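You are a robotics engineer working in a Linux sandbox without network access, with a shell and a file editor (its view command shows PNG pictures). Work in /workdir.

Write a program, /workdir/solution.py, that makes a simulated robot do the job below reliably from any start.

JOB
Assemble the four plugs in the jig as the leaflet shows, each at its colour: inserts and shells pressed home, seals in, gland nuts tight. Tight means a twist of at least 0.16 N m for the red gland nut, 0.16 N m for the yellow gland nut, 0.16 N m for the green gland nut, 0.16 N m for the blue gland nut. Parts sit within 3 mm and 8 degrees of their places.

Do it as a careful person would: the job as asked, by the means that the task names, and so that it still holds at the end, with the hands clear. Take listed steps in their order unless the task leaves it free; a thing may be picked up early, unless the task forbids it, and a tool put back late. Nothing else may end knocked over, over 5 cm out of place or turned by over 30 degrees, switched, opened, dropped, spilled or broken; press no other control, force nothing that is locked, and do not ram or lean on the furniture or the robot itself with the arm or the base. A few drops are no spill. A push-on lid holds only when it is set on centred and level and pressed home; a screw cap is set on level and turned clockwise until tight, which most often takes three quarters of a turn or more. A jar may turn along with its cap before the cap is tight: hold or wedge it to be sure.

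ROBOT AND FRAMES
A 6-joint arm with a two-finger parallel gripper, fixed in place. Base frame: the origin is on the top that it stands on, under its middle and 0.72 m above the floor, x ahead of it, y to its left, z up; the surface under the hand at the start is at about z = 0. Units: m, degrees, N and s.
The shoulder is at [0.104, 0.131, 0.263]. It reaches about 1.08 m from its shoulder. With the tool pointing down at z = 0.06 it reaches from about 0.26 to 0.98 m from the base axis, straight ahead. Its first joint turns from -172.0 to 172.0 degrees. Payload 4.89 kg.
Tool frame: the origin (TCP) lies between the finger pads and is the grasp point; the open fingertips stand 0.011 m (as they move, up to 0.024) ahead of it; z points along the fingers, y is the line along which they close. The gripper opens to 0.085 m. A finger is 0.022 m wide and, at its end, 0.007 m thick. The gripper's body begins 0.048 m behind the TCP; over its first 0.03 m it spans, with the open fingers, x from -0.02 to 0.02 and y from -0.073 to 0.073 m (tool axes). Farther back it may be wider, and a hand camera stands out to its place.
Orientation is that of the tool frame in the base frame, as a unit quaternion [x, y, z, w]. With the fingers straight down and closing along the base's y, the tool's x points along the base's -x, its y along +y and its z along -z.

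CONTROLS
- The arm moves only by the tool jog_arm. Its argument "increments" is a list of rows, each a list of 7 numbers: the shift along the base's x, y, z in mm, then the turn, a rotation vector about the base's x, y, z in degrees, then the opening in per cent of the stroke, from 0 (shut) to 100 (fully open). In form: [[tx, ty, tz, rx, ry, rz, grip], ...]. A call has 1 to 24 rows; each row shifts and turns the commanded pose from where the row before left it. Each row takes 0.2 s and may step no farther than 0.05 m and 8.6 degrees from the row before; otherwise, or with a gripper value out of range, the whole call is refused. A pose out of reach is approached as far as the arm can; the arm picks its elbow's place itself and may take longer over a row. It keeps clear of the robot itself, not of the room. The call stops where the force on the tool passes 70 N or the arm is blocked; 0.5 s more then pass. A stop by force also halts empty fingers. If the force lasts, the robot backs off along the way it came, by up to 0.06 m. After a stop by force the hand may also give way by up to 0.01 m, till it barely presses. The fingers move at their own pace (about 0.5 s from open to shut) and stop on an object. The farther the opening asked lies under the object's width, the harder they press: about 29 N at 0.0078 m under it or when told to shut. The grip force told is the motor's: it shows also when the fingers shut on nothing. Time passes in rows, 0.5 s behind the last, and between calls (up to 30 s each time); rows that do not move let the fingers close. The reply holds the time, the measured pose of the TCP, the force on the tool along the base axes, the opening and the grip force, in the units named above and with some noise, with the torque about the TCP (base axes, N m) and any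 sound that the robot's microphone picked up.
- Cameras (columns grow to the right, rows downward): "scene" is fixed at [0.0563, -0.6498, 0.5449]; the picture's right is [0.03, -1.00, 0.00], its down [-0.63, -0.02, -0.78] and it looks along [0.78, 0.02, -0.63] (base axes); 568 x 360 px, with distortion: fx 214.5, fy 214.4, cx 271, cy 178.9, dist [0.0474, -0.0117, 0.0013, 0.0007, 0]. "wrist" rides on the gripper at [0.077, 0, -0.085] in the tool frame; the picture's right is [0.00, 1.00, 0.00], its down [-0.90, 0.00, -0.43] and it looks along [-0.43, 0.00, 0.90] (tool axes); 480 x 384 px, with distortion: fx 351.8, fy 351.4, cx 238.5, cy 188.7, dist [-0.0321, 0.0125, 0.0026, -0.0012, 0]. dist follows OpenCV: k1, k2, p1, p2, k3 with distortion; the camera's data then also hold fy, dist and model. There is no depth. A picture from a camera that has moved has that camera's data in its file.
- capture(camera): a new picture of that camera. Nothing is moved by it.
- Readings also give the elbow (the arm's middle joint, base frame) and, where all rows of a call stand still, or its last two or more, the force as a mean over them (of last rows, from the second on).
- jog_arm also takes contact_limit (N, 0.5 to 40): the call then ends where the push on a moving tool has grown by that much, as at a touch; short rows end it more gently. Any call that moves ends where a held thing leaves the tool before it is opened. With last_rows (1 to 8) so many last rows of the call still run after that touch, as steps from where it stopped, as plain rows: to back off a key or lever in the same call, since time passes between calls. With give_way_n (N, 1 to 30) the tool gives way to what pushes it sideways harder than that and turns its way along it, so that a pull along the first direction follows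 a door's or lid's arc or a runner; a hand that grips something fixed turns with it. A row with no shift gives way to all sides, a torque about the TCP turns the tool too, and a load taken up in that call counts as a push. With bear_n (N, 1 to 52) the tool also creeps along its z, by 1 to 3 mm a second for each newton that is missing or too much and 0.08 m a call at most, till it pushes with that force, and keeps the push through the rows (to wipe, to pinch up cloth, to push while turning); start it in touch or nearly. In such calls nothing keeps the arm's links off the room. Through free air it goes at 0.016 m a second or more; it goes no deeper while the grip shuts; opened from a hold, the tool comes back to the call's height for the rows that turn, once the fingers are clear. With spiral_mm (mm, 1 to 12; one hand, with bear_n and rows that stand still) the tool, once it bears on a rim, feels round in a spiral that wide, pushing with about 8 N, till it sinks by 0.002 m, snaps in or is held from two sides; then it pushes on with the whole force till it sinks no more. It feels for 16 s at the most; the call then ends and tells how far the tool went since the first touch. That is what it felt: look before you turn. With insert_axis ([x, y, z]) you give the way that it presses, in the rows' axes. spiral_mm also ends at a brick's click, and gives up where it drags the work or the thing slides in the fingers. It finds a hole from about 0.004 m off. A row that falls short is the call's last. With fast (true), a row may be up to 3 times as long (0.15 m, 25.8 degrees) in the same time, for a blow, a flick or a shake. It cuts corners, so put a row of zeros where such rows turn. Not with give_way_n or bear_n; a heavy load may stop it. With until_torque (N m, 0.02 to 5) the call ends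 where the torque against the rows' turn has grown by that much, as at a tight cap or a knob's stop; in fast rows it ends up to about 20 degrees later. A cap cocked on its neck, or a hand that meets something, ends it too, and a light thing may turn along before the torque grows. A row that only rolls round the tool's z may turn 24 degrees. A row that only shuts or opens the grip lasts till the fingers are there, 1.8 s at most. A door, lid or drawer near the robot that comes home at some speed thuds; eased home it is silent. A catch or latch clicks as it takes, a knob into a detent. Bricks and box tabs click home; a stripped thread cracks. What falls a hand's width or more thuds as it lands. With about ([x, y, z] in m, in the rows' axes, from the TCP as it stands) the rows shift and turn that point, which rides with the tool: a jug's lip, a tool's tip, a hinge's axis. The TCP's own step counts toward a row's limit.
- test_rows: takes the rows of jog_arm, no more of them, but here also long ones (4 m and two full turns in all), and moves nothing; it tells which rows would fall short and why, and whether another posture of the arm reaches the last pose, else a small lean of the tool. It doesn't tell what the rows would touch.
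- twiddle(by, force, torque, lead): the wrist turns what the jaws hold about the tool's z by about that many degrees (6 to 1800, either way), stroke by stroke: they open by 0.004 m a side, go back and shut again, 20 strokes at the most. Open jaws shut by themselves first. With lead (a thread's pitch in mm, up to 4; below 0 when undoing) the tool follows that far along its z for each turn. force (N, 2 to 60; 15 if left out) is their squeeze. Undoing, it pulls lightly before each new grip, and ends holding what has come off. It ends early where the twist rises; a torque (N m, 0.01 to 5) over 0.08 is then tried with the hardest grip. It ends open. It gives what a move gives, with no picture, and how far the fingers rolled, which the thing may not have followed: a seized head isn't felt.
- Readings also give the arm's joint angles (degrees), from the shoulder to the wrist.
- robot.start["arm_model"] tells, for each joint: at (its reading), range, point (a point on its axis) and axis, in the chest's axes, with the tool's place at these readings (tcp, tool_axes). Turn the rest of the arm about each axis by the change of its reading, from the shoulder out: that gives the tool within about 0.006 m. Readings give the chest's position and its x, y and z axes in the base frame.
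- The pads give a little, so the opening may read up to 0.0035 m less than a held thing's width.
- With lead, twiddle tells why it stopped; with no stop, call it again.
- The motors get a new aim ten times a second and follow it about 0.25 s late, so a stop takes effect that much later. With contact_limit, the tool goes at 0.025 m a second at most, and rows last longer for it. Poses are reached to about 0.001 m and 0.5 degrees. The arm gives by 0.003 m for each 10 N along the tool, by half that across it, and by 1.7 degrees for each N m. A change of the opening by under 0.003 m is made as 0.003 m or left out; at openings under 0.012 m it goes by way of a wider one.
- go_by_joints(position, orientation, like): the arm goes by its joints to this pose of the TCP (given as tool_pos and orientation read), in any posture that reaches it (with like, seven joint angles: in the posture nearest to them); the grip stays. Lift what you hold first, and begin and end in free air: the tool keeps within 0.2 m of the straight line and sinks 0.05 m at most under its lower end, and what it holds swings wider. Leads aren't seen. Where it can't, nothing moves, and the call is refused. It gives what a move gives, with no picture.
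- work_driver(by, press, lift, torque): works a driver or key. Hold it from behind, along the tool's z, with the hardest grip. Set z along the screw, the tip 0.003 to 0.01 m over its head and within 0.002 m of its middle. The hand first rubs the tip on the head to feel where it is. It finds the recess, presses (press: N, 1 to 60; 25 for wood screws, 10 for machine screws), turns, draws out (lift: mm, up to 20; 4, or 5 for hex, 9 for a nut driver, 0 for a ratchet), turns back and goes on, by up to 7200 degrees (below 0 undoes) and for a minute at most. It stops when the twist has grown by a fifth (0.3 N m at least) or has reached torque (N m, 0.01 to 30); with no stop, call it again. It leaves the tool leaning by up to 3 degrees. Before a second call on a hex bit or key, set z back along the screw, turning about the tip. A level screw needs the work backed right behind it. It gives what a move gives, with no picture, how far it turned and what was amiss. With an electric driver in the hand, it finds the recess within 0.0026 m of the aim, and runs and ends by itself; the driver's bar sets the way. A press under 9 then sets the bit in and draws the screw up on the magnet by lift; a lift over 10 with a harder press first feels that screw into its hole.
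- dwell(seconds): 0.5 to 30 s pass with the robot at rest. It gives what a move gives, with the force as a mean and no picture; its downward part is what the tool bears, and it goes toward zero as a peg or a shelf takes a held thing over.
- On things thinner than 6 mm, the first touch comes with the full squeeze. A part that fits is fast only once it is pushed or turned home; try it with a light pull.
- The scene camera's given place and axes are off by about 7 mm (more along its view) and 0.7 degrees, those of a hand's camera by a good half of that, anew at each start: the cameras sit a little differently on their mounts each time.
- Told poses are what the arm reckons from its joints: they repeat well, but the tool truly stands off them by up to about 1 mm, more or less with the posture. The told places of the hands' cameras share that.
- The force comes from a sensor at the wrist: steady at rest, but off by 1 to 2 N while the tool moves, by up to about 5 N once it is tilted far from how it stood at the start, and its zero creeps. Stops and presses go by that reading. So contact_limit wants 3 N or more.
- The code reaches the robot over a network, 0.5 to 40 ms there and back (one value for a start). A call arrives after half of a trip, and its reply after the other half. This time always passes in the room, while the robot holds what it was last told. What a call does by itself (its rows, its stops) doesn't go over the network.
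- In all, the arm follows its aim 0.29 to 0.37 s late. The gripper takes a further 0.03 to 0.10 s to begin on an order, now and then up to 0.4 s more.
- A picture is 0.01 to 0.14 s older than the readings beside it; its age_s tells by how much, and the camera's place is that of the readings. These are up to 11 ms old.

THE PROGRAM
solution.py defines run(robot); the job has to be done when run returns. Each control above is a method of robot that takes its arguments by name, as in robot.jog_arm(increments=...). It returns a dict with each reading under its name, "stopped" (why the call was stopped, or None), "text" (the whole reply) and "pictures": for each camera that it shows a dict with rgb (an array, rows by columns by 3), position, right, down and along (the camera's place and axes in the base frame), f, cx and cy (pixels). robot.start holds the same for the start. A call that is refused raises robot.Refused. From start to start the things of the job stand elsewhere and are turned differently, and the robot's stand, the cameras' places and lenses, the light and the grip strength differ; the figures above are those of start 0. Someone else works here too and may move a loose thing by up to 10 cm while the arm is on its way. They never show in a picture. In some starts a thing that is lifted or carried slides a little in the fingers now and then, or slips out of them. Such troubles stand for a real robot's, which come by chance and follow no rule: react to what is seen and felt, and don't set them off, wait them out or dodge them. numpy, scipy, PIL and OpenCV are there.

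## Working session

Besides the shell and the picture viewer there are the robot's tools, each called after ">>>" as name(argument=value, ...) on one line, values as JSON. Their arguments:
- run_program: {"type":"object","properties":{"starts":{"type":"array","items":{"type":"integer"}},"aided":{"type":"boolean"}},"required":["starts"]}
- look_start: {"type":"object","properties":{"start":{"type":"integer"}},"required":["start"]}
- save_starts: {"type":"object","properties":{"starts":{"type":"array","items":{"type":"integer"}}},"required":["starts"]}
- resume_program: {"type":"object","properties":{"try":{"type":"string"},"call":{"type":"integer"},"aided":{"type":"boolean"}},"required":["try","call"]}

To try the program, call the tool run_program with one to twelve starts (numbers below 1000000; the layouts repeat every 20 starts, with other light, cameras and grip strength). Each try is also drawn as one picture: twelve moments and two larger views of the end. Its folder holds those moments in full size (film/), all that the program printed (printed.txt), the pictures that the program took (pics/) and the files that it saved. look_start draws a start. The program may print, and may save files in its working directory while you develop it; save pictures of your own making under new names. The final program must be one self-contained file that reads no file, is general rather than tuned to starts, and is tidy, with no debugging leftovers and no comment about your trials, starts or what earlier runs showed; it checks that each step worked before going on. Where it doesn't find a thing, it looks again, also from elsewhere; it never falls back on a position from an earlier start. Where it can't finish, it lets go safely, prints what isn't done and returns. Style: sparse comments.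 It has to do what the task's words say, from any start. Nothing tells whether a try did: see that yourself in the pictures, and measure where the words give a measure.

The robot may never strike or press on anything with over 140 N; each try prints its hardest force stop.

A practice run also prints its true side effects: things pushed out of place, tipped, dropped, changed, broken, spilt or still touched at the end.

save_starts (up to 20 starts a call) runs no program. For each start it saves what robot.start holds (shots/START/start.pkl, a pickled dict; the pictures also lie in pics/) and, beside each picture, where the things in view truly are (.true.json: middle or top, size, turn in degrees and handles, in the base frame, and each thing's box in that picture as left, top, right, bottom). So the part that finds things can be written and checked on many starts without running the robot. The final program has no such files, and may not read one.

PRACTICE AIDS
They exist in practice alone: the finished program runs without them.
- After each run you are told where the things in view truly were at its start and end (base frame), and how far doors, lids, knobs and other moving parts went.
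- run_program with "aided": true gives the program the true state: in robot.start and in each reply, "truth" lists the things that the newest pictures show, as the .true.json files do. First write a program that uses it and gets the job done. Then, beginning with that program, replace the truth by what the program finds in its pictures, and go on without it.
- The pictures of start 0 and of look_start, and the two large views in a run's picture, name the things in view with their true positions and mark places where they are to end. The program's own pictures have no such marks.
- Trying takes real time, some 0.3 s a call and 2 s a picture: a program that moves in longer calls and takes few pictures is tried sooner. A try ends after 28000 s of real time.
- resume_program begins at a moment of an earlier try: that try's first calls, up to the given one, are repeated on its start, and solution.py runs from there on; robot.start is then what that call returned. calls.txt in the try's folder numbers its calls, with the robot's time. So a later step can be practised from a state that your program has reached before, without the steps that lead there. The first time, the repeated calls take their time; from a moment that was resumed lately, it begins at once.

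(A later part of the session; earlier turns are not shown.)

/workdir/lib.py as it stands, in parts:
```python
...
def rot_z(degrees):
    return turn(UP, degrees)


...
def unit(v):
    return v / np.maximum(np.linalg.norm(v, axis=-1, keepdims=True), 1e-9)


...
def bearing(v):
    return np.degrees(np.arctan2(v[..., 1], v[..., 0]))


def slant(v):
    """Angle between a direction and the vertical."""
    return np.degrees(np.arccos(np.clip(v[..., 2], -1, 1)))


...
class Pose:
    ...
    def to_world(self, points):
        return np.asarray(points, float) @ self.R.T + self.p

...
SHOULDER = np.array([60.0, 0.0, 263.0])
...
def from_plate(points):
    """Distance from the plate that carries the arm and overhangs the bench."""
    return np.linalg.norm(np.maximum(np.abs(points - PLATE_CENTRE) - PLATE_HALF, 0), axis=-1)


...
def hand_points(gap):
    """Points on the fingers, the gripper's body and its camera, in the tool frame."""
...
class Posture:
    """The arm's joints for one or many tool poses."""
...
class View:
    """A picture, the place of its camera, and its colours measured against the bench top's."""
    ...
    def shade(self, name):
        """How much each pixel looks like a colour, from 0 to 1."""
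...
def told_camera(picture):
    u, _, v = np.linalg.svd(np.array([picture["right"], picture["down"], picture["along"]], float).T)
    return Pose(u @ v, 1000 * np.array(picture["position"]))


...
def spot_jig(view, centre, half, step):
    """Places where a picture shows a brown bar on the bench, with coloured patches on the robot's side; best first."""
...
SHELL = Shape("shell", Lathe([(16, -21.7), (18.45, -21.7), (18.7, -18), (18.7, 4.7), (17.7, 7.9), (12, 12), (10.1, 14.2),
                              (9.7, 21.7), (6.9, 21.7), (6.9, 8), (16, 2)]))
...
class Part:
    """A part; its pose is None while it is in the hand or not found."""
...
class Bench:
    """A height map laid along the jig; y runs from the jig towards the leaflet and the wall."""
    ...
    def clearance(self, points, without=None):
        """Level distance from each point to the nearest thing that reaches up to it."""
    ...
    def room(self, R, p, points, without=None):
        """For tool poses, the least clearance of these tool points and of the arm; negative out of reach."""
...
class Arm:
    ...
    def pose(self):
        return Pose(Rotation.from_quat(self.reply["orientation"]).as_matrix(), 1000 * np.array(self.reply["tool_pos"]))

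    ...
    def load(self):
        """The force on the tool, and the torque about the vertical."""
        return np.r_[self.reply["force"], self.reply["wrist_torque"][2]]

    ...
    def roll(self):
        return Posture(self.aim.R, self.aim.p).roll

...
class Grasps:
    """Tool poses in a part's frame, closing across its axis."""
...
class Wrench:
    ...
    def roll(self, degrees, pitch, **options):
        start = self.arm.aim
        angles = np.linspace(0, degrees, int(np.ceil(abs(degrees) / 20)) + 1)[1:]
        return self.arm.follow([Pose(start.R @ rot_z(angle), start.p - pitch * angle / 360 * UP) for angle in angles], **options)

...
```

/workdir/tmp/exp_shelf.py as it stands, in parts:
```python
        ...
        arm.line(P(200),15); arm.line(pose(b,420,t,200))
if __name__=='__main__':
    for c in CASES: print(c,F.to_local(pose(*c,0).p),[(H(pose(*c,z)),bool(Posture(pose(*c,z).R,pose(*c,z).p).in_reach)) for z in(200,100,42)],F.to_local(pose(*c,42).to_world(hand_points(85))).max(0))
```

View /workdir/tmp/m.png

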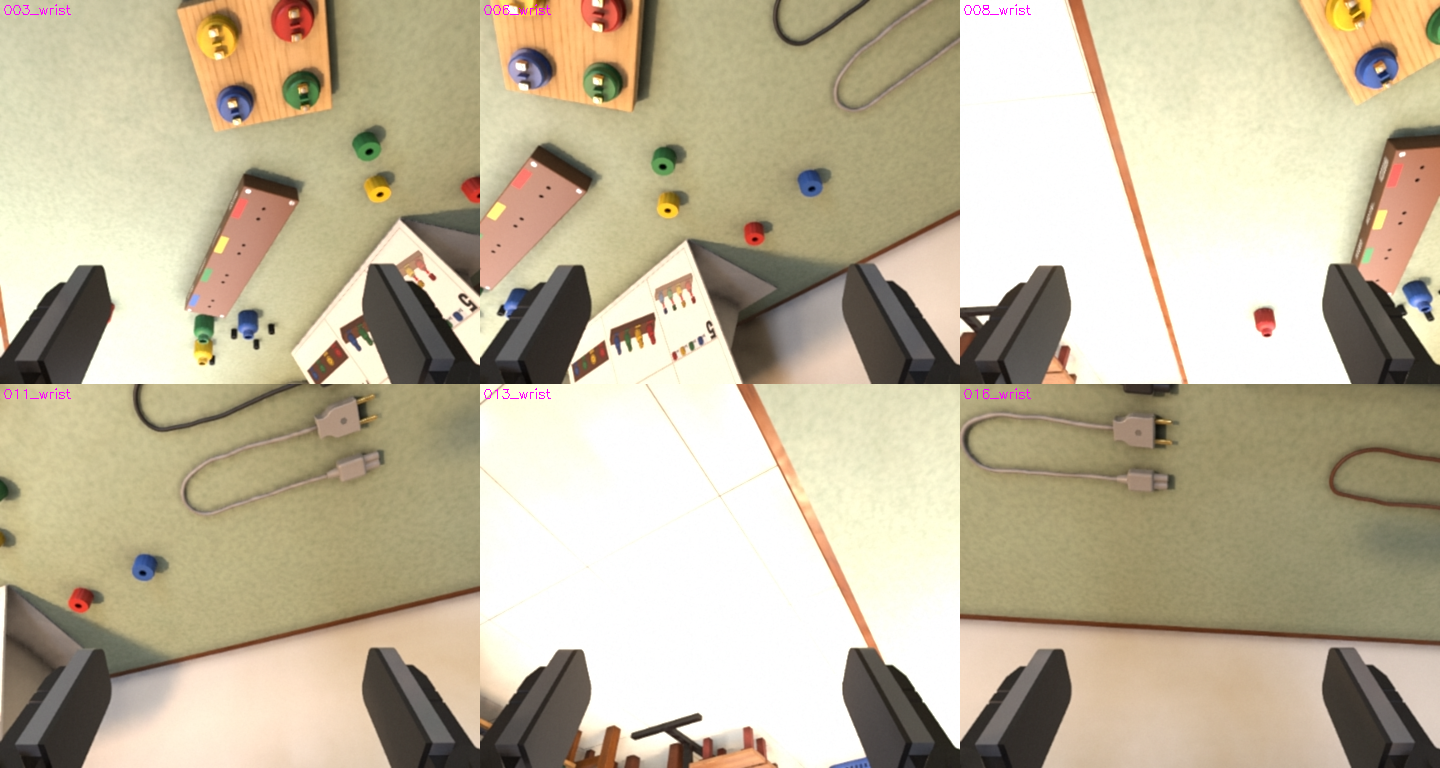

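```bash
cd /workdir; cat runs/053_start217/pics/003_wrist.json; cat > tmp/j217.py <<'E'
import sys,json,glob; sys.path.insert(0,'/workdir')
from lib import *
np.set_printoptions(precision=2,suppress=True)
ims=[]
for n,h in zip((3,6,8,11,13,16),(-25,0,-50,25,-75,50)):
    d=json.load(open(f'runs/053_start217/pics/{n:03d}_wrist.json')); d['rgb']=cv2.imread(f'runs/053_start217/pics/{n:03d}_wrist.png')[:,:,::-1]
    v=View(d,told_camera(d))
    print(n,v.bench_tint,[(round(float(s),2),j.p,bearing(j.R[:,0]).round()) for s,j in spot_jig(v,SHOULDER+600*rot_z(h)[:,0],450,5)])
    ims.append(np.dstack([v.shade('bench'),v.shade('bench')*0,v.shade('brown')])*255)
cv2.imwrite('tmp/m.png',np.vstack([np.hstack(ims[:3]),np.hstack(ims[3:])]).astype(np.uint8))
E
python tmp/j217.py; cat src/15_hand.py src/70_stock.py
```

```text
{"position": [0.28, -0.1033, 0.3517], "right": [0.4214, 0.9069, -0.0019], "down": [0.6901, -0.3193, 0.6495], "along": [0.5884, -0.275, -0.7603], "f": 351.8, "cx": 238.5, "cy": 188.7, "fy": 351.4, "dist": [-0.0321, 0.0125, 0.0026, -0.0012, 0], "model": "radial", "age_s": 0.04}3 [ 0.01 -0.23  5.26] [(0.69, array([ 658.78, -288.57,   26.  ]), np.float64(-45.0))]
6 [ 0.04 -0.26  5.17] [(0.41, array([ 650., -275.,   26.]), np.float64(-42.0))]
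8 [ 0.01 -0.17  5.5 ] [(0.33, array([ 655.67, -289.63,   26.  ]), np.float64(-45.0))]
11 [ 0.05 -0.27  5.13] []
13 [ 0.01 -0.16  5.53] []
16 [ 0.04 -0.27  5.  ] []


# ---------------------------------------------------------------- the robot's build

SHOULDER = np.array([60.0, 0.0, 263.0])
UPPER_ARM, FOREARM, SIDE_STEP, WRIST_LINK, HAND_LENGTH = 425.0, 392.0, 133.0, 100.0, 242.0
PLATE_CENTRE, PLATE_HALF = np.array([0.0, -30.0, 87.0]), np.array([153.0, 187.0, 19.0])
# The first joint's limit at the camera mast, by the slope of the upper arm.
MAST_SLOPES, MAST_HEADINGS = (30, 50, 64, 72, 78, 88, 98, 108, 120), (-127, -115, -107.5, -107.5, -113, -113, -105.5, -105.5, -112)
MAX_ROLL = 170.0
FULL_GAP = 85.0


def from_plate(points):
    """Distance from the plate that carries the arm and overhangs the bench."""
    return np.linalg.norm(np.maximum(np.abs(points - PLATE_CENTRE) - PLATE_HALF, 0), axis=-1)


def fingertip(gap):
    """How far the fingertips stand ahead of the TCP."""
    return np.sqrt(57.15 ** 2 - ((gap - 11) / 2) ** 2) - 32.85


def finger_sections(gap):
    """Cross-sections of one finger from its tip back: (z, half width, inner y, outer y)."""
    tip, inner = fingertip(gap), gap / 2
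    return np.array([(tip, 11, inner, inner + 7.5), (tip - 12, 11, inner, inner + 7.5),
                     (tip - 15, 11, inner, inner + 11.5), (tip - 34, 13.5, inner, inner + 16),
                     (tip - 42, 15, inner, inner + 29), (-48, 20, 0.7 * inner, max(inner + 32, 58)),
                     (-72, 20, 0.7 * inner, max(inner + 32, 64))])


def finger_outline(gap):
    z, half, inner, outer = finger_sections(gap).T
    return np.array([[np.c_[sx * half, sy * y, z] for sx, y in ((-1, inner), (1, inner), (1, outer), (-1, outer))]
                     for sy in (-1, 1)]).transpose(0, 2, 1, 3)


def hand_points(gap):
    """Points on the fingers, the gripper's body and its camera, in the tool frame."""
    sections = finger_sections(gap)
    points = []
    for back in (0, 6, 12, 16, 25, 34, 42, 52, 64, 78, 90):
        z = sections[0, 0] - back
        half, inner, outer = (np.interp(-z, -sections[:, 0], sections[:, i]) for i in (1, 2, 3))
        across = np.linspace(inner, outer, 2 + int((outer - inner) / 14))
        points.append(grid(np.linspace(-half, half, 5 if back == 0 else 3), np.r_[across, -across], [z]))
    ring = rot_z(np.arange(0, 360, 30))[:, :, 0] * 42
    points += [ring - z * UP for z in (74, 100, 130, 160, 190)]
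    points += [grid([-20, 0, 20], [-14, 0, 14], [-48]), grid([-62, -48], [-25, 0, 25], [-66, -118]),
               grid([62, 84, 106], [-46, -23, 0, 23, 46], [-66, -104])]
    return np.concatenate(points)


class Posture:
    """The arm's joints for one or many tool poses."""

    def __init__(self, R, p):
        z = R[..., 2]
        self.wrist = p - HAND_LENGTH * z
        flat = self.wrist - SHOULDER
        radius = np.hypot(flat[..., 0], flat[..., 1])
        self.heading = bearing(flat) - np.degrees(np.arcsin(np.minimum(SIDE_STEP / radius, 1)))
        frame = rot_z(self.heading)
        ahead, self.left = frame[..., 0], frame[..., 1]
        self.out = unit(np.cross(z, self.left))
        self.roll = np.degrees(np.arctan2((R[..., 1] * self.out).sum(-1), -(R[..., 0] * self.out).sum(-1)))
        self.knuckle = self.wrist - WRIST_LINK * self.out - SIDE_STEP * self.left
        span = self.knuckle - SHOULDER
        length = np.linalg.norm(span, axis=-1)
        bend = np.arccos(np.clip((UPPER_ARM ** 2 + length ** 2 - FOREARM ** 2) / (2 * UPPER_ARM * length), -1, 1))
        rise = np.arctan2(span[..., 2], (span * ahead).sum(-1)) + bend
        self.elbow = SHOULDER + UPPER_ARM * (np.cos(rise)[..., None] * ahead + np.sin(rise)[..., None] * UP)
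        fold = (unit(self.knuckle - self.elbow) * -self.out).sum(-1)
        from_mast = self.heading - np.interp(np.degrees(rise), MAST_SLOPES, MAST_HEADINGS)
        self.strain = ramp(length, 770, 810) + ramp(length, 220, 155) + ramp(radius, 260, 190) + 0.5 * ramp(from_mast, 4, 0)
        self.in_reach = ((length < 810) & (length > 155) & (radius > 190) & (from_mast > 0) & (self.heading < 100)
                         & (np.abs(self.roll) <= MAX_ROLL) & (np.abs((z * self.left).sum(-1)) < 0.83) & (fold < 0.3))

    def links(self):
        """Centres of balls of radius 60 that cover the elbow, the forearm and the wrist."""
        housing = [self.elbow + y * self.left for y in (165, 85)]
        forearm = [self.elbow + t * (self.knuckle - self.elbow) for t in (0, 0.25, 0.5, 0.7, 0.85, 1)]
        return np.stack(housing + forearm + [self.knuckle + y * self.left for y in (65, SIDE_STEP)] + [self.wrist], -2)


def rolled(z, p, roll):
    """The orientations with this finger direction and this angle of the last joint."""
    out = Posture(np.stack([z, z, z], -1), p).out
    x = (turn(z, roll) @ -out[..., None])[..., 0]
    return np.stack([x, np.cross(z, x), z], -1)


def straight(a, b, step=45.0, step_degrees=8.0):
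    spin = to_rotvec(b.R @ a.R.T)
    count = int(max(1, np.ceil(np.linalg.norm(b.p - a.p) / step), np.ceil(np.linalg.norm(spin) / step_degrees)))
    return [Pose(from_rotvec(spin * t) @ a.R, a.p + t * (b.p - a.p)) for t in np.arange(1, count + 1) / count]


def swing(a, b):
    """Poses on an arc round the arm's base, along which the last joint stays in its range; none where it would have to jump."""
    ends = []
    for pose in (a, b):
        flat = pose.p - SHOULDER
        ends.append(np.r_[bearing(flat), np.hypot(*flat[:2]), pose.p[2], pose.axis @ rot_z(bearing(flat)), Posture(pose.R, pose.p).roll])
    for count in range(1, 120):
        v = ends[0] + np.linspace(0, 1, count + 1)[:, None] * (ends[1] - ends[0])
        frames = rot_z(v[:, 0])
        p = frames[:, :, 0] * v[:, 1:2] + v[:, 2:3] * UP + SHOULDER * [1, 1, 0]
        R = rolled(unit((frames @ v[:, 3:6, None])[..., 0]), p, v[:, 6])
        spins = np.linalg.norm(to_rotvec(R[1:] @ R[:-1].transpose(0, 2, 1)), axis=1)
        if np.linalg.norm(np.diff(p, axis=0), axis=1).max() < 48 and spins.max() < 8.4 and count > abs(v[-1, 6] - v[0, 6]) / 30:
            return [Pose(*pose) for pose in zip(R[1:], p[1:])]
    return []


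# ---------------------------------------------------------------- keeping track of the parts

class Stock:
    """Finds the loose parts, and finds them again when they are no longer where they were."""
    NEAR_SPOTS = ((-170, -90), (-370, -70), (-370, 190), (-170, 210), (170, 190), (370, 170), (370, -70), (170, -130))
    FAR_SPOTS = ((0, -230), (-280, -220), (-500, 40), (-330, 320), (-270, 60), (0, 110), (270, 40), (330, 320), (520, 100), (330, -220))

    def __init__(self, pilot):
        self.pilot, self.bench = pilot, pilot.bench
        self.parts = [Part(shape, "black" if shape is SEAL else colour) for shape in (INSERT, SHELL, SEAL, NUT) for colour in COLOURS]
        self.bench.parts = self.parts
        self.unfound = set()

    def missing(self):
        return [part for part in self.parts if part.pose is None]

    def put(self, part, pose):
        part.pose = pose
        self.bench.changed()

    def masked(self, views, keep=None):
        hulls = [part.hull() for part in self.bench.placed_parts() if part is not keep]
        return [view.without(hulls, 1) for view in views]

    def survey(self, spots, views):
        for x, y in spots:
            target = self.bench.frame.to_world([x, y, 0]) - SHOULDER * [1, 1, 0]
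            target = target * max(1, 300 / np.linalg.norm(target)) + SHOULDER * [1, 1, 0]
            view = self.pilot.look(target, 380, unlike=views[-1:])
            if view:
                views.append(view)

    def take(self, views=()):
        """Looks over the bench for the parts that have no place."""
        views = list(views)
        self.survey(self.NEAR_SPOTS, views)
        self.bench.find_furnishings(views)
        self.forget_gone(views)
        for spots in ((), self.FAR_SPOTS):
            if self.missing():
                self.survey(spots, views)
                for colour, spot in self.identify(views)[:8]:
                    if any(part.colour == colour for part in self.missing()) and self.is_free(spot):
                        close = []
                        for slant_wanted in (22, 42, 32):
                            close += filter(None, [self.pilot.look(spot, 220, slant_wanted, unlike=close)])
                        self.identify(close, spot)
        self.unfound = set(self.missing())

    def is_free(self, point):
        return all(np.linalg.norm(part.centre - point) > 0.5 * part.shape.radius + 6 for part in self.bench.placed_parts())

    def identify(self, views, near=None):
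        """Gives poses to the missing parts that the views show; returns the spots that stay unexplained."""
        centre, half = ((0, 30), (600, 380)) if near is None else (self.bench.frame.to_local(near), (48, 48))
        cells = self.bench.frame.to_world(np.array([level_grid(centre, half, 4, z) for z in (9, 21, 35, 47)]))
        spots = []
        for colour, points in sightings(views, {part.colour for part in self.missing()}, cells).items():
            spots += [(colour, point) for point in points[self.bench.in_the_open(points)][:30]]
        doubtful = []
        for upright_only in (True, False):
            others, options, doubtful = self.masked(views), [], []
            for colour, spot in spots:
                for shape in {part.shape for part in self.missing() if part.colour == colour} if self.is_free(spot) else ():
                    options.append((*recognise(shape, colour, spot, others, upright_only), shape, colour, spot))
            for quality, pose, shape, colour, spot in sorted(options, key=first, reverse=True):
                wanted = [part for part in self.missing() if (part.shape, part.colour) == (shape, colour)]
                if wanted and quality > (0.72 if upright_only or near is None else LIKELY) and self.is_free(pose.p):
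                    self.put(wanted[0], pose)
                elif wanted and not any(other is spot for _, other in doubtful):
                    doubtful.append((colour, spot))
        return doubtful

    def is_gone(self, part, views):
        """Whether the views show something else where the part should be."""
        spots = part.pose.to_world(np.r_[RADIALS[::3], 0.5 * RADIALS[::3]] * 0.8 * part.shape.width / 2 + part.shape.middle)
        shares = [view.at(view.shade(part.colour), spots).mean() for view in views if view.at(view.clear, spots).min() > 0.99]
        return len(shares) >= 2 and max(shares) < 0.25

    def forget_gone(self, views, keep=None):
        for part in self.bench.placed_parts():
            if part.station is None and part is not keep and self.is_gone(part, self.masked(views, part)):
                self.put(part, None)

    def has_moved(self, part, view):
        return likeness(part.shape, part.colour, part.pose, self.masked([view], part)) < 0.45

    def locate(self, part):
        """Takes close looks at a part till its pose is sure."""
        views, quality = [], 0
        for slant_wanted in (22, 35, 45, 30):
            views += filter(None, [self.pilot.look(part.centre, 190, slant_wanted, unlike=views)])
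            if len(views) < 2:
                continue
            quality, pose = recognise(part.shape, part.colour, part.centre, self.masked(views, part))
            if quality > SURE - 0.03 * len(views) + 0.03 or self.is_gone(part, views):
                break
        if quality < LIKELY:
            self.put(part, None)
            raise Trouble(f"the {part} is not where it was")
        self.put(part, pose)
        self.forget_gone(views, part)
```

View /workdir/tmp/m.png

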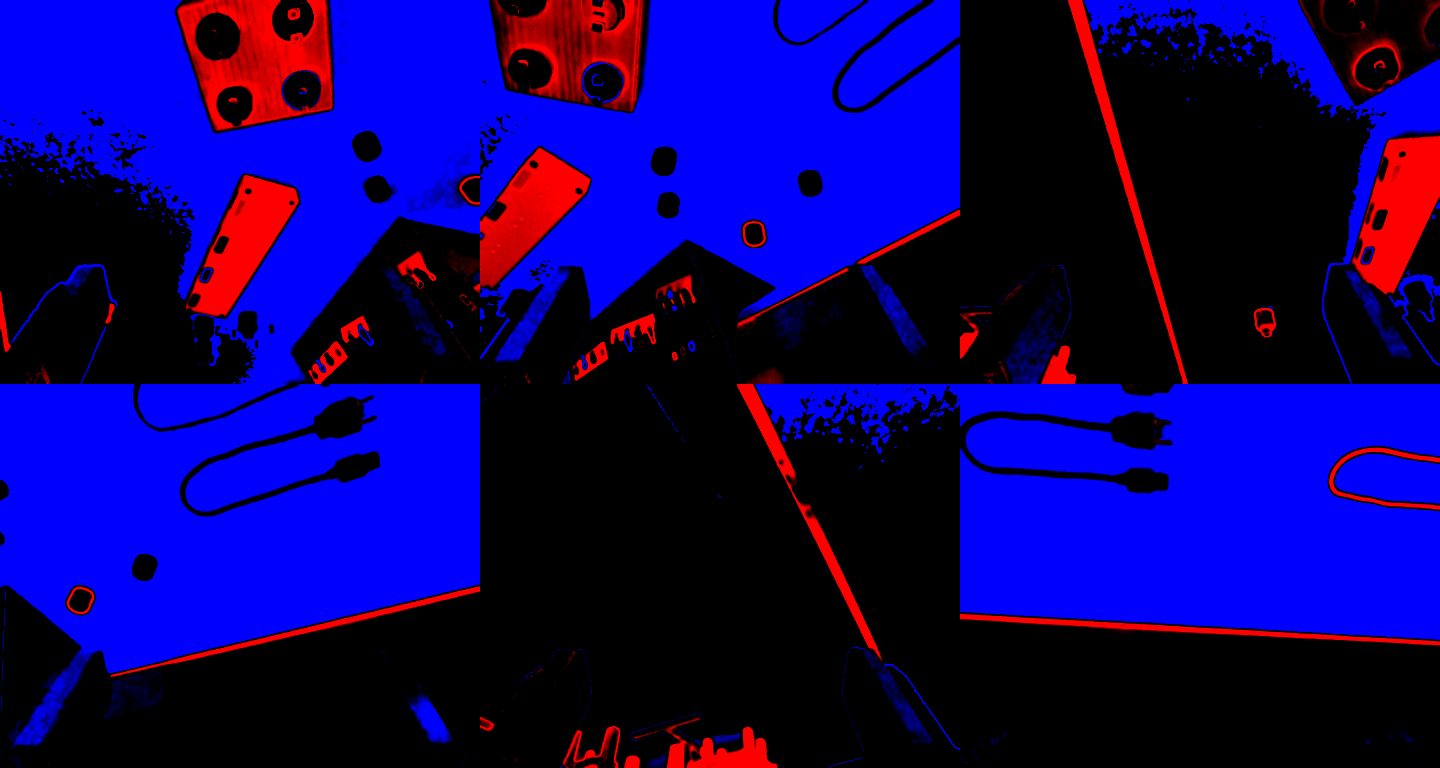

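View /workdir/runs/053_start211/film.png

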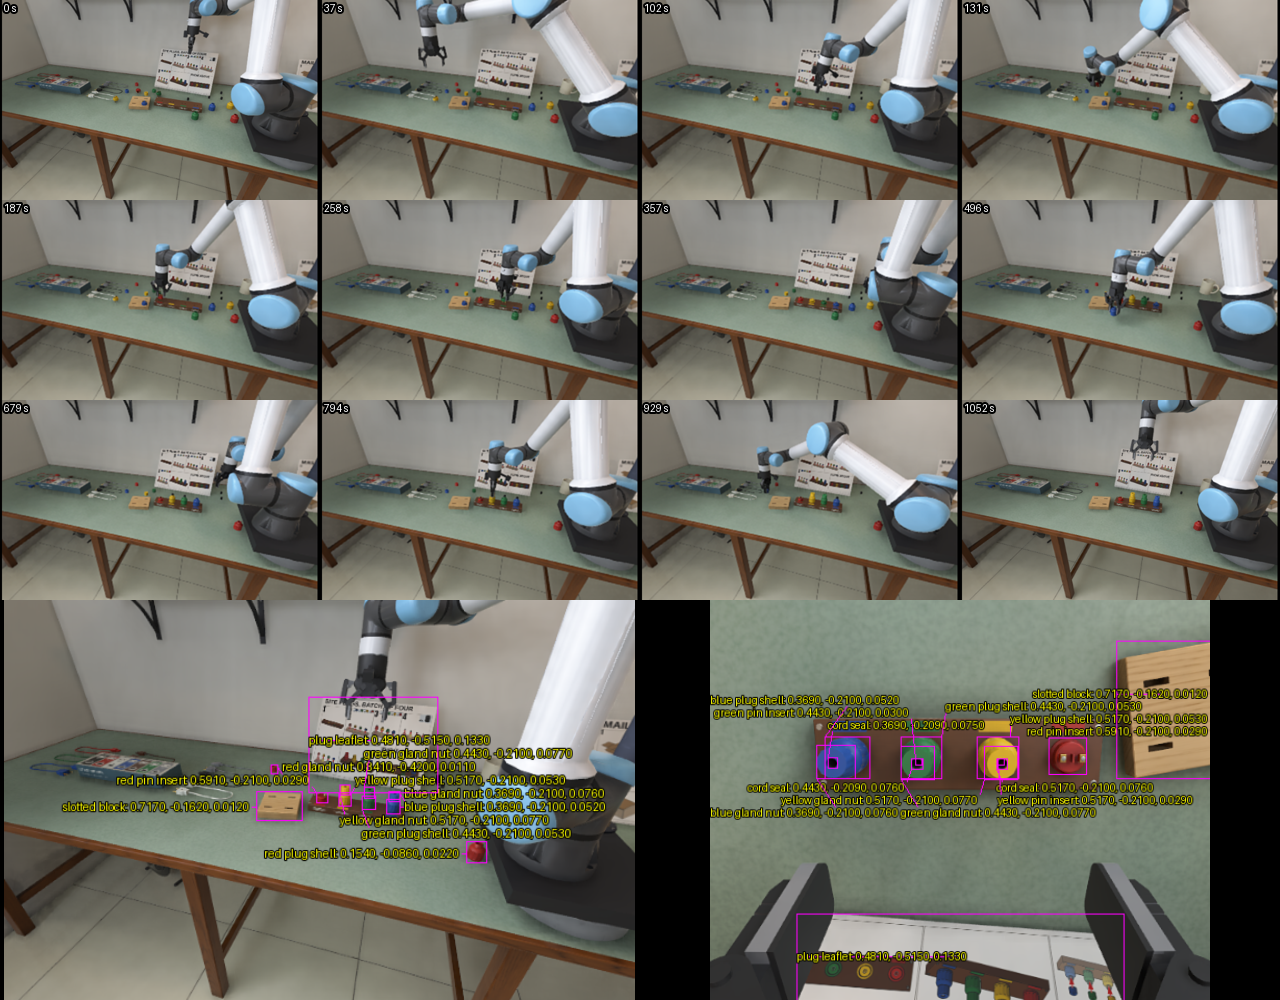

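```bash
cd /workdir; cat src/75_grasp.py; sed -n 1,235p src/45_fit.py
```

```text
# ---------------------------------------------------------------- choosing grasps

# Where the pads take a part: (height on its axis, width there, offset across the pad, depth behind the fingertip, cost).
HOLDS = {
    INSERT: [(7.5, 31, 0, 4.2, 0), (8, 31, 7, 3, 0.6), (8, 31, -7, 3, 0.6), (-0.6, 37, 0, 6, 0.8), (-0.6, 37, 5, 4.5, 1.1), (-0.6, 37, -5, 4.5, 1.1)],
    SHELL: [(-7, 37.4, 0, 6, 0), (-2, 37.4, 0, 6, 0.2)],
    SEAL: [(4.5, 13, 0, 3, 0), (0, 13, 0, 4, 0.1), (1, 13, 6, 3.5, 0.4), (1, 13, -6, 3.5, 0.4), (5, 13, 7.5, 2.5, 1), (5, 13, -7.5, 2.5, 1)],
    NUT: [(0, 27.8, 0, 6, 0), (2, 27.8, 0, 4, 0.2), (0, 27.8, 6, 5, 0.5), (0, 27.8, -6, 5, 0.5)]}
RESTING_TILTS = {INSERT: (48, 142), SHELL: (0, 90), SEAL: (0, 90), NUT: (0, 90)}
HOME_HEIGHT = {INSERT: 3.0, SHELL: 26.5, SEAL: 49.5, NUT: 50.7}
# How far above its home a part may be let go.
RISES = {INSERT: (1, 5, 9), SHELL: (0,), SEAL: (0, 3), NUT: (6.3,)}
FINGER_PLAY = 6.0
REGRASP_COST = 6.0


class Grasps:
    """Tool poses in a part's frame, closing across its axis."""

    def __init__(self, shape, pose):
        up = pose.R[2]
        phase = bearing(up) if slant(up) > 20 else 0.0
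        spin, lean, index = grid(phase + np.arange(0, 360, 15), np.r_[-170:181:10, -15, 15], range(len(HOLDS[shape]))).T
        height, width, across, depth, cost = np.array(HOLDS[shape], float)[index.astype(int)].T
        R = rot_z(spin) @ rot_y(lean) @ TOOL_DOWN
        contact = np.c_[across, 0 * across, fingertip(width) - depth]
        p = height[:, None] * UP - (R @ contact[..., None])[..., 0]
        keep = np.ones(len(R), bool)
        if shape is INSERT:
            corners = (grid([-11, 11], [0], [0, -30]) + fingertip(31) * UP) @ R.transpose(0, 2, 1) + p[:, None]
            keep = (width > 31) | (corners[..., 2].min(1) > 2.4)
        self.R, self.p, self.width, self.contact = R[keep], p[keep], width[keep], contact[keep]
        self.plain = ((lean == 0) & (index == 0))[keep]
        self.cost = cost[keep] + 0.3 * ~self.plain


class Planner:
    """Plans how a part gets to its station, by way of rests on the bench where one grasp will not do."""

    def __init__(self, bench, part, station):
        self.bench, self.part = bench, part
        shape = part.shape
        self.grasps = grasps = Grasps(shape, part.pose)
        homes = list(itertools.product(range(0, 360, 180 if shape is INSERT else 15), RISES[shape]))
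        self.places = [station @ Pose(rot_z(spin), (HOME_HEIGHT[shape] + rise) * UP) for spin, rise in homes]
        self.values = np.array([0.1 * (rise - RISES[shape][0]) for _, rise in homes])
        self.homes = len(homes)
        self.pick_costs = self.costs([part.pose], grasps.R, grasps.p, grasps.width)[0] + grasps.cost
        usable = grasps.plain | (shape is INSERT)
        self.put_costs = np.full((self.homes, len(usable)), np.inf)
        self.put_costs[:, usable] = self.costs(self.places, grasps.R[usable], grasps.p[usable], grasps.width[usable])
        if self.totals().min() > REGRASP_COST:
            self.add_rests()

    def costs(self, places, R, p, widths):
        """How awkward each grasp is at each place; infinite where the hand does not fit."""
        place_R, place_p = stack(places)
        tool_R, tool_p = place_R[:, None] @ R, p @ place_R.transpose(0, 2, 1) + place_p[:, None]
        tilt, incline = slant(-tool_R[..., 2]), np.abs(90 - slant(tool_R[..., 1]))
        costs = np.full(tilt.shape, np.inf)
        for width in np.unique(widths):
            chosen = np.argwhere((tilt < 72) & (incline < 26) & (widths == width))
            for i, j in (batch.T for batch in np.array_split(chosen, len(chosen) // 1500 + 1) if len(batch)):
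                room = self.bench.room(tool_R[i, j], tool_p[i, j], hand_points(width + FINGER_PLAY), self.part)
                posture = Posture(tool_R[i, j], tool_p[i, j])
                cost = 2.5 * ramp(room, 7, 1) + (tilt[i, j] / 38) ** 2 + incline[i, j] / 10 + 2 * posture.strain + ramp(np.abs(posture.roll), 155, 170)
                costs[i, j] = np.where(room > 1, cost, np.inf)
        return costs

    def totals(self):
        return self.pick_costs + (self.put_costs + self.values[:, None]).min(0)

    def add_rests(self):
        if len(self.places) > self.homes:
            return
        shape, grasps, spot = self.part.shape, self.grasps, self.bench.work_spot(self.part)
        rests, extras = [], []
        for tilt in RESTING_TILTS[shape]:
            rolls = {0: [0], 48: [90, 270], 142: [90, 270]}.get(tilt, range(0, 360, 30))
            for heading, roll, drop in itertools.product(range(0, 360, 30), rolls, (0, 2, 4) if tilt == 0 else (0,)):
                R = rot_z(heading) @ rot_y(tilt) @ rot_z(roll)
                rests.append(Pose(R, spot + (drop - (shape.hull @ R.T)[:, 2].min()) * UP))
                extras.append(0.6 * drop + 3 * sum(R[:, 2] @ earlier.axis > 0.9 for earlier in self.part.rests))
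        costs = self.costs(rests, grasps.R, grasps.p, grasps.width)
        onward = finish = (self.put_costs + self.values[:, None]).min(0)
        for _ in range(3):
            values = REGRASP_COST + np.array(extras) + (costs + grasps.cost + onward).min(1)
            onward = np.minimum(finish, (costs + values[:, None]).min(0))
        self.places += rests
        self.values, self.put_costs = np.r_[self.values, values], np.r_[self.put_costs, costs]

    def picks(self, hand):
        """Grasps in the order of merit, each unlike those before it: (tool pose, width, contact point)."""
        grasps = self.grasps
        R, p = self.part.pose.R @ grasps.R, self.part.pose.to_world(grasps.p)
        fresh = np.ones(len(R), bool)
        for failed in self.part.failed_grasps:
            fresh &= (np.abs(R[:, :, 1] @ failed.R[:, 1]) < 0.98) | (R[:, :, 2] @ failed.axis < 0.9) | (np.linalg.norm(p - failed.p, axis=1) > 12)
        for attempt in range(14):
            if attempt == 6 or not np.isfinite(self.totals()[fresh]).any():
                self.add_rests()
            totals = np.where(fresh, self.totals() + effort(hand, R, p) / 12, np.inf)
            best = totals.argmin()
            if np.isfinite(totals[best]):
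                fresh &= (R * R[best]).sum((1, 2)) < 1 + 2 * np.cos(np.radians(24))
                yield Pose(R[best], p[best]), grasps.width[best], grasps.contact[best]

    def puts(self, hand, in_hand, width):
        """Places for the part as it now sits in the hand, best first: (pose, whether it is the station)."""
        grasp = in_hand.inverse()
        tried = set()
        for _ in range(2):
            costs = self.costs(self.places, grasp.R[None], grasp.p[None], np.array([width]))[:, 0] + self.values
            costs += effort(hand, *stack([place @ grasp for place in self.places])) / 8
            if self.part.shape is not INSERT and slant(-grasp.axis) > 6:
                costs[:self.homes] = np.inf
            for best in [i for i in np.argsort(costs) if i not in tried and np.isfinite(costs[i])][:6]:
                tried.add(best)
                yield self.places[best], best < self.homes
            self.add_rests()


# ---------------------------------------------------------------- finding parts in pictures

def edge_pixels(shape, pose, view, solids=None):
    """The shape's visible edge points, their pixels and their normals in the picture."""
    points, directions = shape.edges(pose.to_local(view.camera.p), solids)
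    pixels = view.project(pose.to_world(points))
    along = view.project(pose.to_world(points + directions)) - pixels
    keep = (sample(view.clear, pixels) > 0.99) & (np.linalg.norm(along, axis=1) > 0.3 * view.scale(pose.p))
    return points[keep], pixels[keep], unit(along[keep])[:, ::-1] * [1, -1]


def edge_profiles(view, pixels, normals, reach):
    """Offsets along the normals, and the contrast there."""
    offsets = np.arange(-np.ceil(2 * reach) - 1, np.ceil(2 * reach) + 2) / 2
    spots = pixels[:, None] + normals[:, None] * offsets[:, None]
    tones = sum(sample(view.tone, spots + normals[:, None, ::-1] * [side, -side]) for side in (-1, 0, 1)) / 3
    return offsets[1:-1], np.linalg.norm(tones[:, 2:] - tones[:, :-2], axis=-1)


def edge_support(shape, pose, views, solids=None):
    """The share of the shape's edges that the pictures bear out."""
    found = []
    for view in views:
        offsets, contrast = edge_profiles(view, *edge_pixels(shape, pose, view, solids)[1:], 2.5)
        near = contrast[:, np.abs(offsets) <= 0.5].max(1, initial=0)
        found.append(ramp(near, 0.15, 0.7) * ramp(near / (contrast.max(1, initial=0) + 1e-6), 0.5, 0.9))
    return np.concatenate(found).sum() / (sum(map(len, found)) + 10)


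def fit_edges(shape, pose, views, freedom, axes=None, reach=2.5, solids=None):
    """Moves the shape onto the pictures' edges. Freedom is how far it may shift (mm) and turn (degrees) in these axes."""
    axes = np.eye(3) if axes is None else axes
    start, x, freedom = pose, np.zeros(6), np.maximum(np.array(freedom, float), 1e-3)

    def moved(x):
        return Pose(from_rotvec(axes @ x[3:]) @ start.R, start.p + axes @ x[:3])

    for spread_mm in np.geomspace(reach, 0.2, 9):
        pose, nudged = moved(x), [moved(x + 0.1 * step) for step in np.eye(6)]
        normal_matrix, pull = np.diag(freedom ** -2), -x * freedom ** -2
        for view in views:
            width = max(spread_mm * view.scale(pose.p), 0.6)
            points, pixels, normals = edge_pixels(shape, pose, view, solids)
            offsets, contrast = edge_profiles(view, pixels, normals, 2.5 * width + 0.5)
            left, middle, right = contrast[:, :-2], contrast[:, 1:-1], contrast[:, 2:]
            peak = (middle >= left) & (middle > right)
            where = offsets[1:-1] + 0.25 * (left - right) / np.where(peak, left - 2 * middle + right, -1e9)
            chance = peak * ramp(middle, 0.15, 1.5) * np.exp(-0.5 * (where / width) ** 2)
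            errors = (chance * where).sum(1) / (chance.sum(1) + 1e-9)
            weights = chance.sum(1) / (chance.sum(1) + 0.25) / (3 * width) ** 2
            slopes = np.array([((view.project(other.to_world(points)) - pixels) * normals).sum(1) / 0.1 for other in nudged])
            normal_matrix += (slopes * weights) @ slopes.T
            pull += (slopes * weights) @ errors
        x = x + np.linalg.solve(normal_matrix, pull)
    return moved(x)


def slide(shape, colour, pose, views, shifts):
    """The pose after the shift at which the body's edges lie best on the rim of something of this colour."""
    score = 0
    for view in views:
        _, pixels, normals = edge_pixels(shape, pose, view, [shape.body])
        moves = (view.project(pose.p + shifts) - view.project(pose.p))[:, None]
        step = normals * max(0.7, 0.6 * view.scale(pose.p))
        contrast = np.linalg.norm(sample(view.tone, pixels + moves + step) - sample(view.tone, pixels + moves - step), axis=-1)
        inward = unit(view.project(pose.to_world(shape.middle)) - pixels) * 1.5 * view.scale(pose.p)
        tinted = sample(view.shade(colour), pixels + moves + inward)
        score += (ramp(contrast, 0.2, 1.5) * (0.4 + tinted)).sum(1) / (len(pixels) + 10)
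    return pose.shifted(shifts[np.argmax(score)])


class Blot:
    """The patch of one colour that a view shows round a point."""

    def __init__(self, view, colour, point, radius):
        self.view = view
        scale = view.scale(point)
        self.zoom = min(1.0, 28 / (radius * scale))
        half = int(1.3 * radius * scale * self.zoom) + 3
        self.corner = view.project(point) - half / self.zoom
        pixels = self.corner + grid(*2 * [np.arange(2 * half + 1)]).reshape(2 * half + 1, -1, 2)[..., ::-1] / self.zoom
        others = np.max([sample(view.shade(other), pixels) for other in COLOURS if other != colour], 0)
        clear = sample(view.clear, pixels) > 0.5
        mask = (sample(view.shade(colour), pixels) > 0.5) & clear
        labels = ndimage.label(ndimage.binary_fill_holes(ndimage.binary_closing(mask, iterations=1)))[0]
        distance = np.linalg.norm(pixels - view.project(point), axis=-1) / (radius * scale)
        counts = np.bincount(labels[distance < 0.6], minlength=2)[1:]
        self.mask = np.isin(labels, 1 + np.flatnonzero(counts > 0.2 * counts.max())) & (distance < 1.3)
        self.counts = clear & ((others < 0.5) | self.mask)
        self.whole = clear[distance < 0.9].mean()
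        self.centre = pixels[self.mask].mean(0) if self.mask.any() else view.project(point)

    def draw(self, pose, pieces, grow):
        drawn = np.zeros(self.mask.shape, np.uint8)
        for piece in pieces:
            outline = (self.view.project(pose.to_world(piece)) - self.corner) * self.zoom
            outline += grow * unit(outline - outline.mean(0))
            cv2.fillConvexPoly(drawn, cv2.convexHull((outline * 16).round().astype(np.int32)), 1, shift=4)
        return drawn > 0

    def overlap(self, shape, pose, with_metal=False):
        counts = self.counts
        if with_metal:
            counts = counts & ~self.draw(pose, shape.pieces[len(shape.body.pieces):], 0.5)
        drawn = self.draw(pose, shape.body.pieces, -0.5)
        return (drawn & self.mask & counts).sum() / max(((drawn | self.mask) & counts).sum(), 1)


def crossing(views, pixels, near):
    """The point where the pixels' rays meet."""
    matrix, vector = 0.003 * np.eye(3), 0.003 * near
    for view, pixel in zip(views, pixels):
        ray = view.rays(pixel)
        across = np.eye(3) - np.outer(ray, ray)
        matrix, vector = matrix + across, vector + across @ view.camera.p
    return np.linalg.solve(matrix, vector)


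def sightings(views, colours, cells):
    """For each colour, the cells on which the views agree that something of that colour stands there."""
    seen, votes = np.zeros(cells.shape[:-1]), {colour: np.zeros(cells.shape[:-1]) for colour in colours}
    for view in views:
        pixels = view.project(cells)
        weight = sample(view.clear, pixels) * ramp(np.linalg.norm(cells - view.camera.p, axis=-1), 750, 450)
        seen += weight
        for colour in colours:
            votes[colour] += weight * sample(view.shade(colour), pixels)
    found = {}
    for colour in colours:
        blur = 0.8 if colour == "black" else 1.8
        share = ndimage.gaussian_filter(votes[colour] / np.maximum(seen, 1.3), (0, blur, blur))
        peaks = (share == ndimage.maximum_filter(share, (5, 5 * blur + 1, 5 * blur + 1))) & (share > 0.3)
        found[colour] = cells[peaks][np.argsort(-share[peaks])]
    return found


def best_views(views, point, radius, count=4):
    """Near views that show the point whole, from different sides."""
    rim = point + radius * np.r_[np.eye(3), -np.eye(3)]
    left = [view for view in views if view.at(view.clear, rim).mean() > 0.6]
    chosen = []
    while left and len(chosen) < count:
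        def cost(view):
            sight = view.camera.p - point
            alike = max((unit(sight) @ unit(other.camera.p - point) for other in chosen), default=0)
            return np.linalg.norm(sight) * (2 - view.at(view.clear, rim).min() + ramp(alike, 0.85, 1))
        chosen.append(min(left, key=cost))
        left.remove(chosen[-1])
    return chosen


SURE, LIKELY = 0.8, 0.66
TILTS = np.array([rot_z(heading) @ rot_y(tilt) for tilt in (0, 49, 78, 106, 142, 180) for heading in np.arange(0, 360 if tilt % 180 else 1, 24)])


def rest_gap(shape, pose):
    """How far a pose is from resting on the bench, the block or the jig."""
    low = pose.to_world(shape.hull)[:, 2].min()
    if shape is INSERT and -1 < low < 25 and slant(pose.axis) < 60:
        return 0.0
    return max(min(abs(low), abs(low - 25)) - 1.5, 0.0)


def blots_of(colour, point, radius, views):
    for _ in range(3):
        blots = [Blot(view, colour, point, max(radius, 12)) for view in views]
        whole = [blot for blot in blots if blot.whole > 0.97 and blot.mask.any()] or blots
        point = crossing([blot.view for blot in whole], [blot.centre for blot in whole], point)
    return point, blots


def likeness(shape, colour, pose, views):
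    """How well the pictures show this part in this pose, up to 1."""
    blots = [Blot(view, colour, pose.to_world(shape.middle), max(shape.radius, 12)) for view in views]
    overlaps = [blot.overlap(shape, pose, with_metal=True) for blot in blots]
    return 0.25 * (np.mean(overlaps) + max(overlaps)) + 0.5 * edge_support(shape, pose, views)


def polish(shape, pose, views, tilt):
    pose = fit_edges(shape, pose, views, [4, 4, 4, tilt, tilt, 0], pose.R, 1.5, [shape.body])
    return fit_edges(shape, settle_spin(shape, pose, views), views, [3, 3, 3, 5, 5, 10 * (shape is INSERT)], pose.R, 1.2)


def recognise(shape, colour, point, views, upright_only=False):
    """The pose in which the shape best explains what is seen near a point, and how well (up to 1)."""
    views = best_views(views, point, shape.radius)
    if len(views) < 2:
        return 0.0, None

    def judged(pose):
        return likeness(shape, colour, pose, views) - 0.02 * min(rest_gap(shape, pose), 8) + 0.015 * (slant(pose.axis) < 12), pose

    span = np.arange(-8, 8.1, 1.0)
    standing = Pose(np.eye(3), [*point[:2], shape.half_height])
    results = [judged(polish(shape, slide(shape, colour, standing, views, grid(span, span, [0, 5] if shape is INSERT else [0])), views, 4))]
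    if results[0][0] > SURE or upright_only:
        return results[0]
    point, blots = blots_of(colour, point, shape.radius, views)

    def overlap(pose):
        return np.mean([blot.overlap(shape, pose) for blot in blots])

    guesses = [Pose(R, point - R @ shape.middle) for R in TILTS]
    scores = np.array([overlap(pose) - 0.005 * min(rest_gap(shape, pose), 8) for pose in guesses])
    tried = []
    for i in np.argsort(-scores):
        if scores[i] < max(0.45, scores.max() - 0.15) or len(tried) == 5 or max(results, key=first)[0] > SURE:
            break
        if all(guesses[i].axis @ axis < 0.85 for axis in tried):
            tried.append(guesses[i].axis)
            results.append(judged(polish(shape, climb(overlap, guesses[i], shape.middle, tilting=i > 0), views, 15 if i else 4)))
    return max(results, key=first)


def climb(score, pose, pivot, tilting):
    best = score(pose)
    for size in (2.0, 1.0, 1.0):
        for step in np.r_[np.eye(5), -np.eye(5)] * size:
            if tilting or not step[3:].any():
                R = pose.R @ from_rotvec(4 * np.append(step[3:], 0))
                other = Pose(R, pose.p + (pose.R - R) @ pivot + step[:3])
                value = score(other)
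                if value > best:
                    best, pose = value, other
    return pose


def settle_spin(shape, pose, views):
    """Turns an insert about its axis till its pins and terminals match."""
    if shape is not INSERT:
        return pose
    options = [Pose(pose.R @ rot_z(spin), pose.p) for spin in np.arange(0, 180, 7.5)]
    return max(options, key=lambda option: edge_support(INSERT, option, views, INSERT.solids[1:]))
```

```bash
cd /workdir; cat > tmp/plate.py <<'E'
import sys; sys.path.insert(0,'/workdir')
from lib import *
np.set_printoptions(precision=1,suppress=True,linewidth=150)
jig=Pose(rot_z(180),[480,-210,26])
def bench_with(shape,xy):
    b=Bench(jig); b.carved[:]=0; b.leaflet=b.frame@Pose(np.eye(3),[0,215,0]); b.leaflet_half=210
    part=Part(shape,'red'); part.pose=Pose(np.eye(3),[*xy,shape.half_height]); b.parts=[part]
    return b,part
if __name__=='__main__':
  for xy in [(162,-146),(154,-86)]:
    b,part=bench_with(SHELL,xy)
    g=Grasps(SHELL,part.pose); R,p=part.pose.R@g.R,part.pose.to_world(g.p)
    tilt=slant(-R[...,2]); ok=tilt<100
    R,p,tilt=R[ok],p[ok],tilt[ok]
    pts=hand_points(43.4)@np.swapaxes(R,-1,-2)+p[:,None]
    plate=from_plate(pts).min(1); hand=b.clearance(pts,part).min(1); P=Posture(R,p); room=b.room(R,p,hand_points(43.4),part)
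    print(xy)
    for i in np.flatnonzero(hand>-1.1):
        if hand[i]>-0.6: print(f' tilt {tilt[i]:.0f} toward {bearing(R[i,:,2]):.0f} camup {R[i,2,0]>0} plate {plate[i]:.1f} hand {hand[i]:.1f} room {room[i]:.1f} reach {P.in_reach[i]} roll {P.roll[i]:.0f} head {P.heading[i]:.0f} side {R[i,:,2]@P.left[i]:.2f} fold {unit(P.knuckle[i]-P.elbow[i])@-P.out[i]:.2f} knuckle {P.knuckle[i]}')
E
python tmp/plate.py
```

```text
(162, -146)
 tilt 50 toward 180 camup True plate 32.3 hand 5.4 room 5.4 reach True roll -37 head -49 side -0.58 fold -0.65 knuckle [ 207.8 -172.5  242.6]
 tilt 50 toward 180 camup True plate 29.5 hand 5.4 room 5.4 reach True roll -37 head -49 side -0.58 fold -0.67 knuckle [ 207.8 -172.5  247.6]
 tilt 60 toward 180 camup True plate 38.1 hand 14.1 room 14.1 reach True roll -27 head -46 side -0.62 fold -0.81 knuckle [ 246.  -192.5  221.3]
 tilt 60 toward 180 camup True plate 33.9 hand 14.1 room 14.1 reach True roll -27 head -46 side -0.62 fold -0.82 knuckle [ 246.  -192.5  226.3]
 tilt 60 toward -165 camup True plate 29.1 hand 8.9 room 8.9 reach True roll -35 head -39 side -0.70 fold -0.68 knuckle [ 240.  -146.7  215.6]
 tilt 60 toward -165 camup True plate 25.6 hand 8.9 room 8.9 reach True roll -35 head -39 side -0.70 fold -0.69 knuckle [ 240.  -146.7  220.6]
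 tilt 40 toward 150 camup False plate 0.9 hand -0.1 room -0.1 reach True roll 151 head -66 side -0.38 fold -0.69 knuckle [ 151.  -206.9  269.3]
 tilt 40 toward 150 camup False plate 0.9 hand -0.1 room -0.1 reach True roll 151 head -66 side -0.38 fold -0.70 knuckle [ 151.  -206.9  274.3]
 tilt 40 toward 165 camup False plate 13.4 hand 12.4 room 12.4 reach True roll 143 head -60 side -0.45 fold -0.60 knuckle [ 164.5 -181.   264.2]
 tilt 40 toward 165 camup False plate 11.9 hand 10.9 room 10.9 reach True roll 143 head -60 side -0.45 fold -0.62 knuckle [ 164.5 -181.   269.2]
 tilt 30 toward 165 camup False plate 5.2 hand 4.2 room -9.0 reach True roll 133 head -66 side -0.39 fold -0.40 knuckle [ 127.1 -148.6  273.4]
 tilt 30 toward 165 camup False plate 3.8 hand 2.8 room -9.0 reach True roll 133 head -66 side -0.39 fold -0.43 knuckle [ 127.1 -148.6  278.4]
 tilt 40 toward 180 camup False plate 19.1 hand 12.4 room -9.0 reach True roll 133 head -54 side -0.52 fold -0.46 knuckle [ 167.9 -150.5  257.1]
 tilt 40 toward 180 camup False plate 22.7 hand 12.4 room -9.0 reach True roll 133 head -54 side -0.52 fold -0.48 knuckle [ 167.9 -150.5  262.1]
 tilt 30 toward 180 camup False plate 10.0 hand 8.1 room -9.0 reach False roll 122 head -61 side -0.44 fold -0.23 knuckle [ 128.5 -125.2  265.8]
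 tilt 30 toward 180 camup False plate 13.1 hand 8.1 room -9.0 reach False roll 122 head -61 side -0.44 fold -0.26 knuckle [ 128.5 -125.2  270.8]
 tilt 20 toward 180 camup False plate 3.2 hand 1.9 room -9.0 reach False roll 110 head -71 side -0.32 fold 0.03 knuckle [ 92.5 -95.1 269.8]
 tilt 20 toward 180 camup False plate 8.2 hand 1.9 room -9.0 reach False roll 110 head -71 side -0.32 fold -0.02 knuckle [ 92.5 -95.1 274.8]
 tilt 40 toward -165 camup False plate 13.4 hand 2.9 room -9.0 reach True roll 122 head -50 side -0.58 fold -0.22 knuckle [ 160.4 -117.7  247.2]
 tilt 40 toward -165 camup False plate 11.9 hand 2.9 room -9.0 reach True roll 122 head -50 side -0.58 fold -0.25 knuckle [ 160.4 -117.7  252.2]
 tilt 50 toward 135 camup True plate 0.7 hand -0.3 room -0.3 reach True roll -17 head -71 side -0.33 fold -0.86 knuckle [ 154.1 -266.3  254.6]
 tilt 60 toward 135 camup True plate 6.6 hand 5.6 room 5.6 reach True roll -12 head -69 side -0.35 fold -0.94 knuckle [ 177.2 -302.7  228.9]
 tilt 60 toward 135 camup True plate 2.2 hand 1.2 room 1.2 reach True roll -12 head -69 side -0.35 fold -0.94 knuckle [ 177.2 -302.7  233.9]
 tilt 40 toward 150 camup True plate 0.9 hand -0.1 room -0.1 reach True roll -29 head -66 side -0.38 fold -0.69 knuckle [ 151.  -206.9  269.3]
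 tilt 40 toward 150 camup True plate 0.9 hand -0.1 room -0.1 reach True roll -29 head -66 side -0.38 fold -0.70 knuckle [ 151.  -206.9  274.3]
 tilt 50 toward 150 camup True plate 9.3 hand 8.3 room 8.3 reach True roll -23 head -63 side -0.42 fold -0.82 knuckle [ 183.  -242.2  252. ]
 tilt 50 toward 150 camup True plate 6.5 hand 5.5 room 5.5 reach True roll -23 head -63 side -0.42 fold -0.83 knuckle [ 183.  -242.2  257. ]
 tilt 60 toward 150 camup True plate 18.2 hand 17.2 room 17.2 reach True roll -17 head -61 side -0.44 fold -0.92 knuckle [ 212.7 -274.   227.4]
 tilt 60 toward 150 camup True plate 14.3 hand 13.3 room 13.3 reach True roll -17 head -61 side -0.44 fold -0.92 knuckle [ 212.7 -274.   232.4]
 tilt 50 toward 165 camup True plate 21.9 hand 12.4 room 12.4 reach True roll -29 head -56 side -0.50 fold -0.76 knuckle [ 201.6 -210.   248.2]
 tilt 50 toward 165 camup True plate 18.9 hand 12.4 room 12.4 reach True roll -29 head -56 side -0.50 fold -0.77 knuckle [ 201.6 -210.   253.2]
 tilt 60 toward 165 camup True plate 29.1 hand 18.1 room 18.1 reach True roll -22 head -53 side -0.54 fold -0.88 knuckle [ 236.5 -236.2  225. ]
 tilt 60 toward 165 camup True plate 25.6 hand 18.1 room 18.1 reach True roll -22 head -53 side -0.54 fold -0.89 knuckle [ 236.5 -236.2  230. ]
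(154, -86)
```

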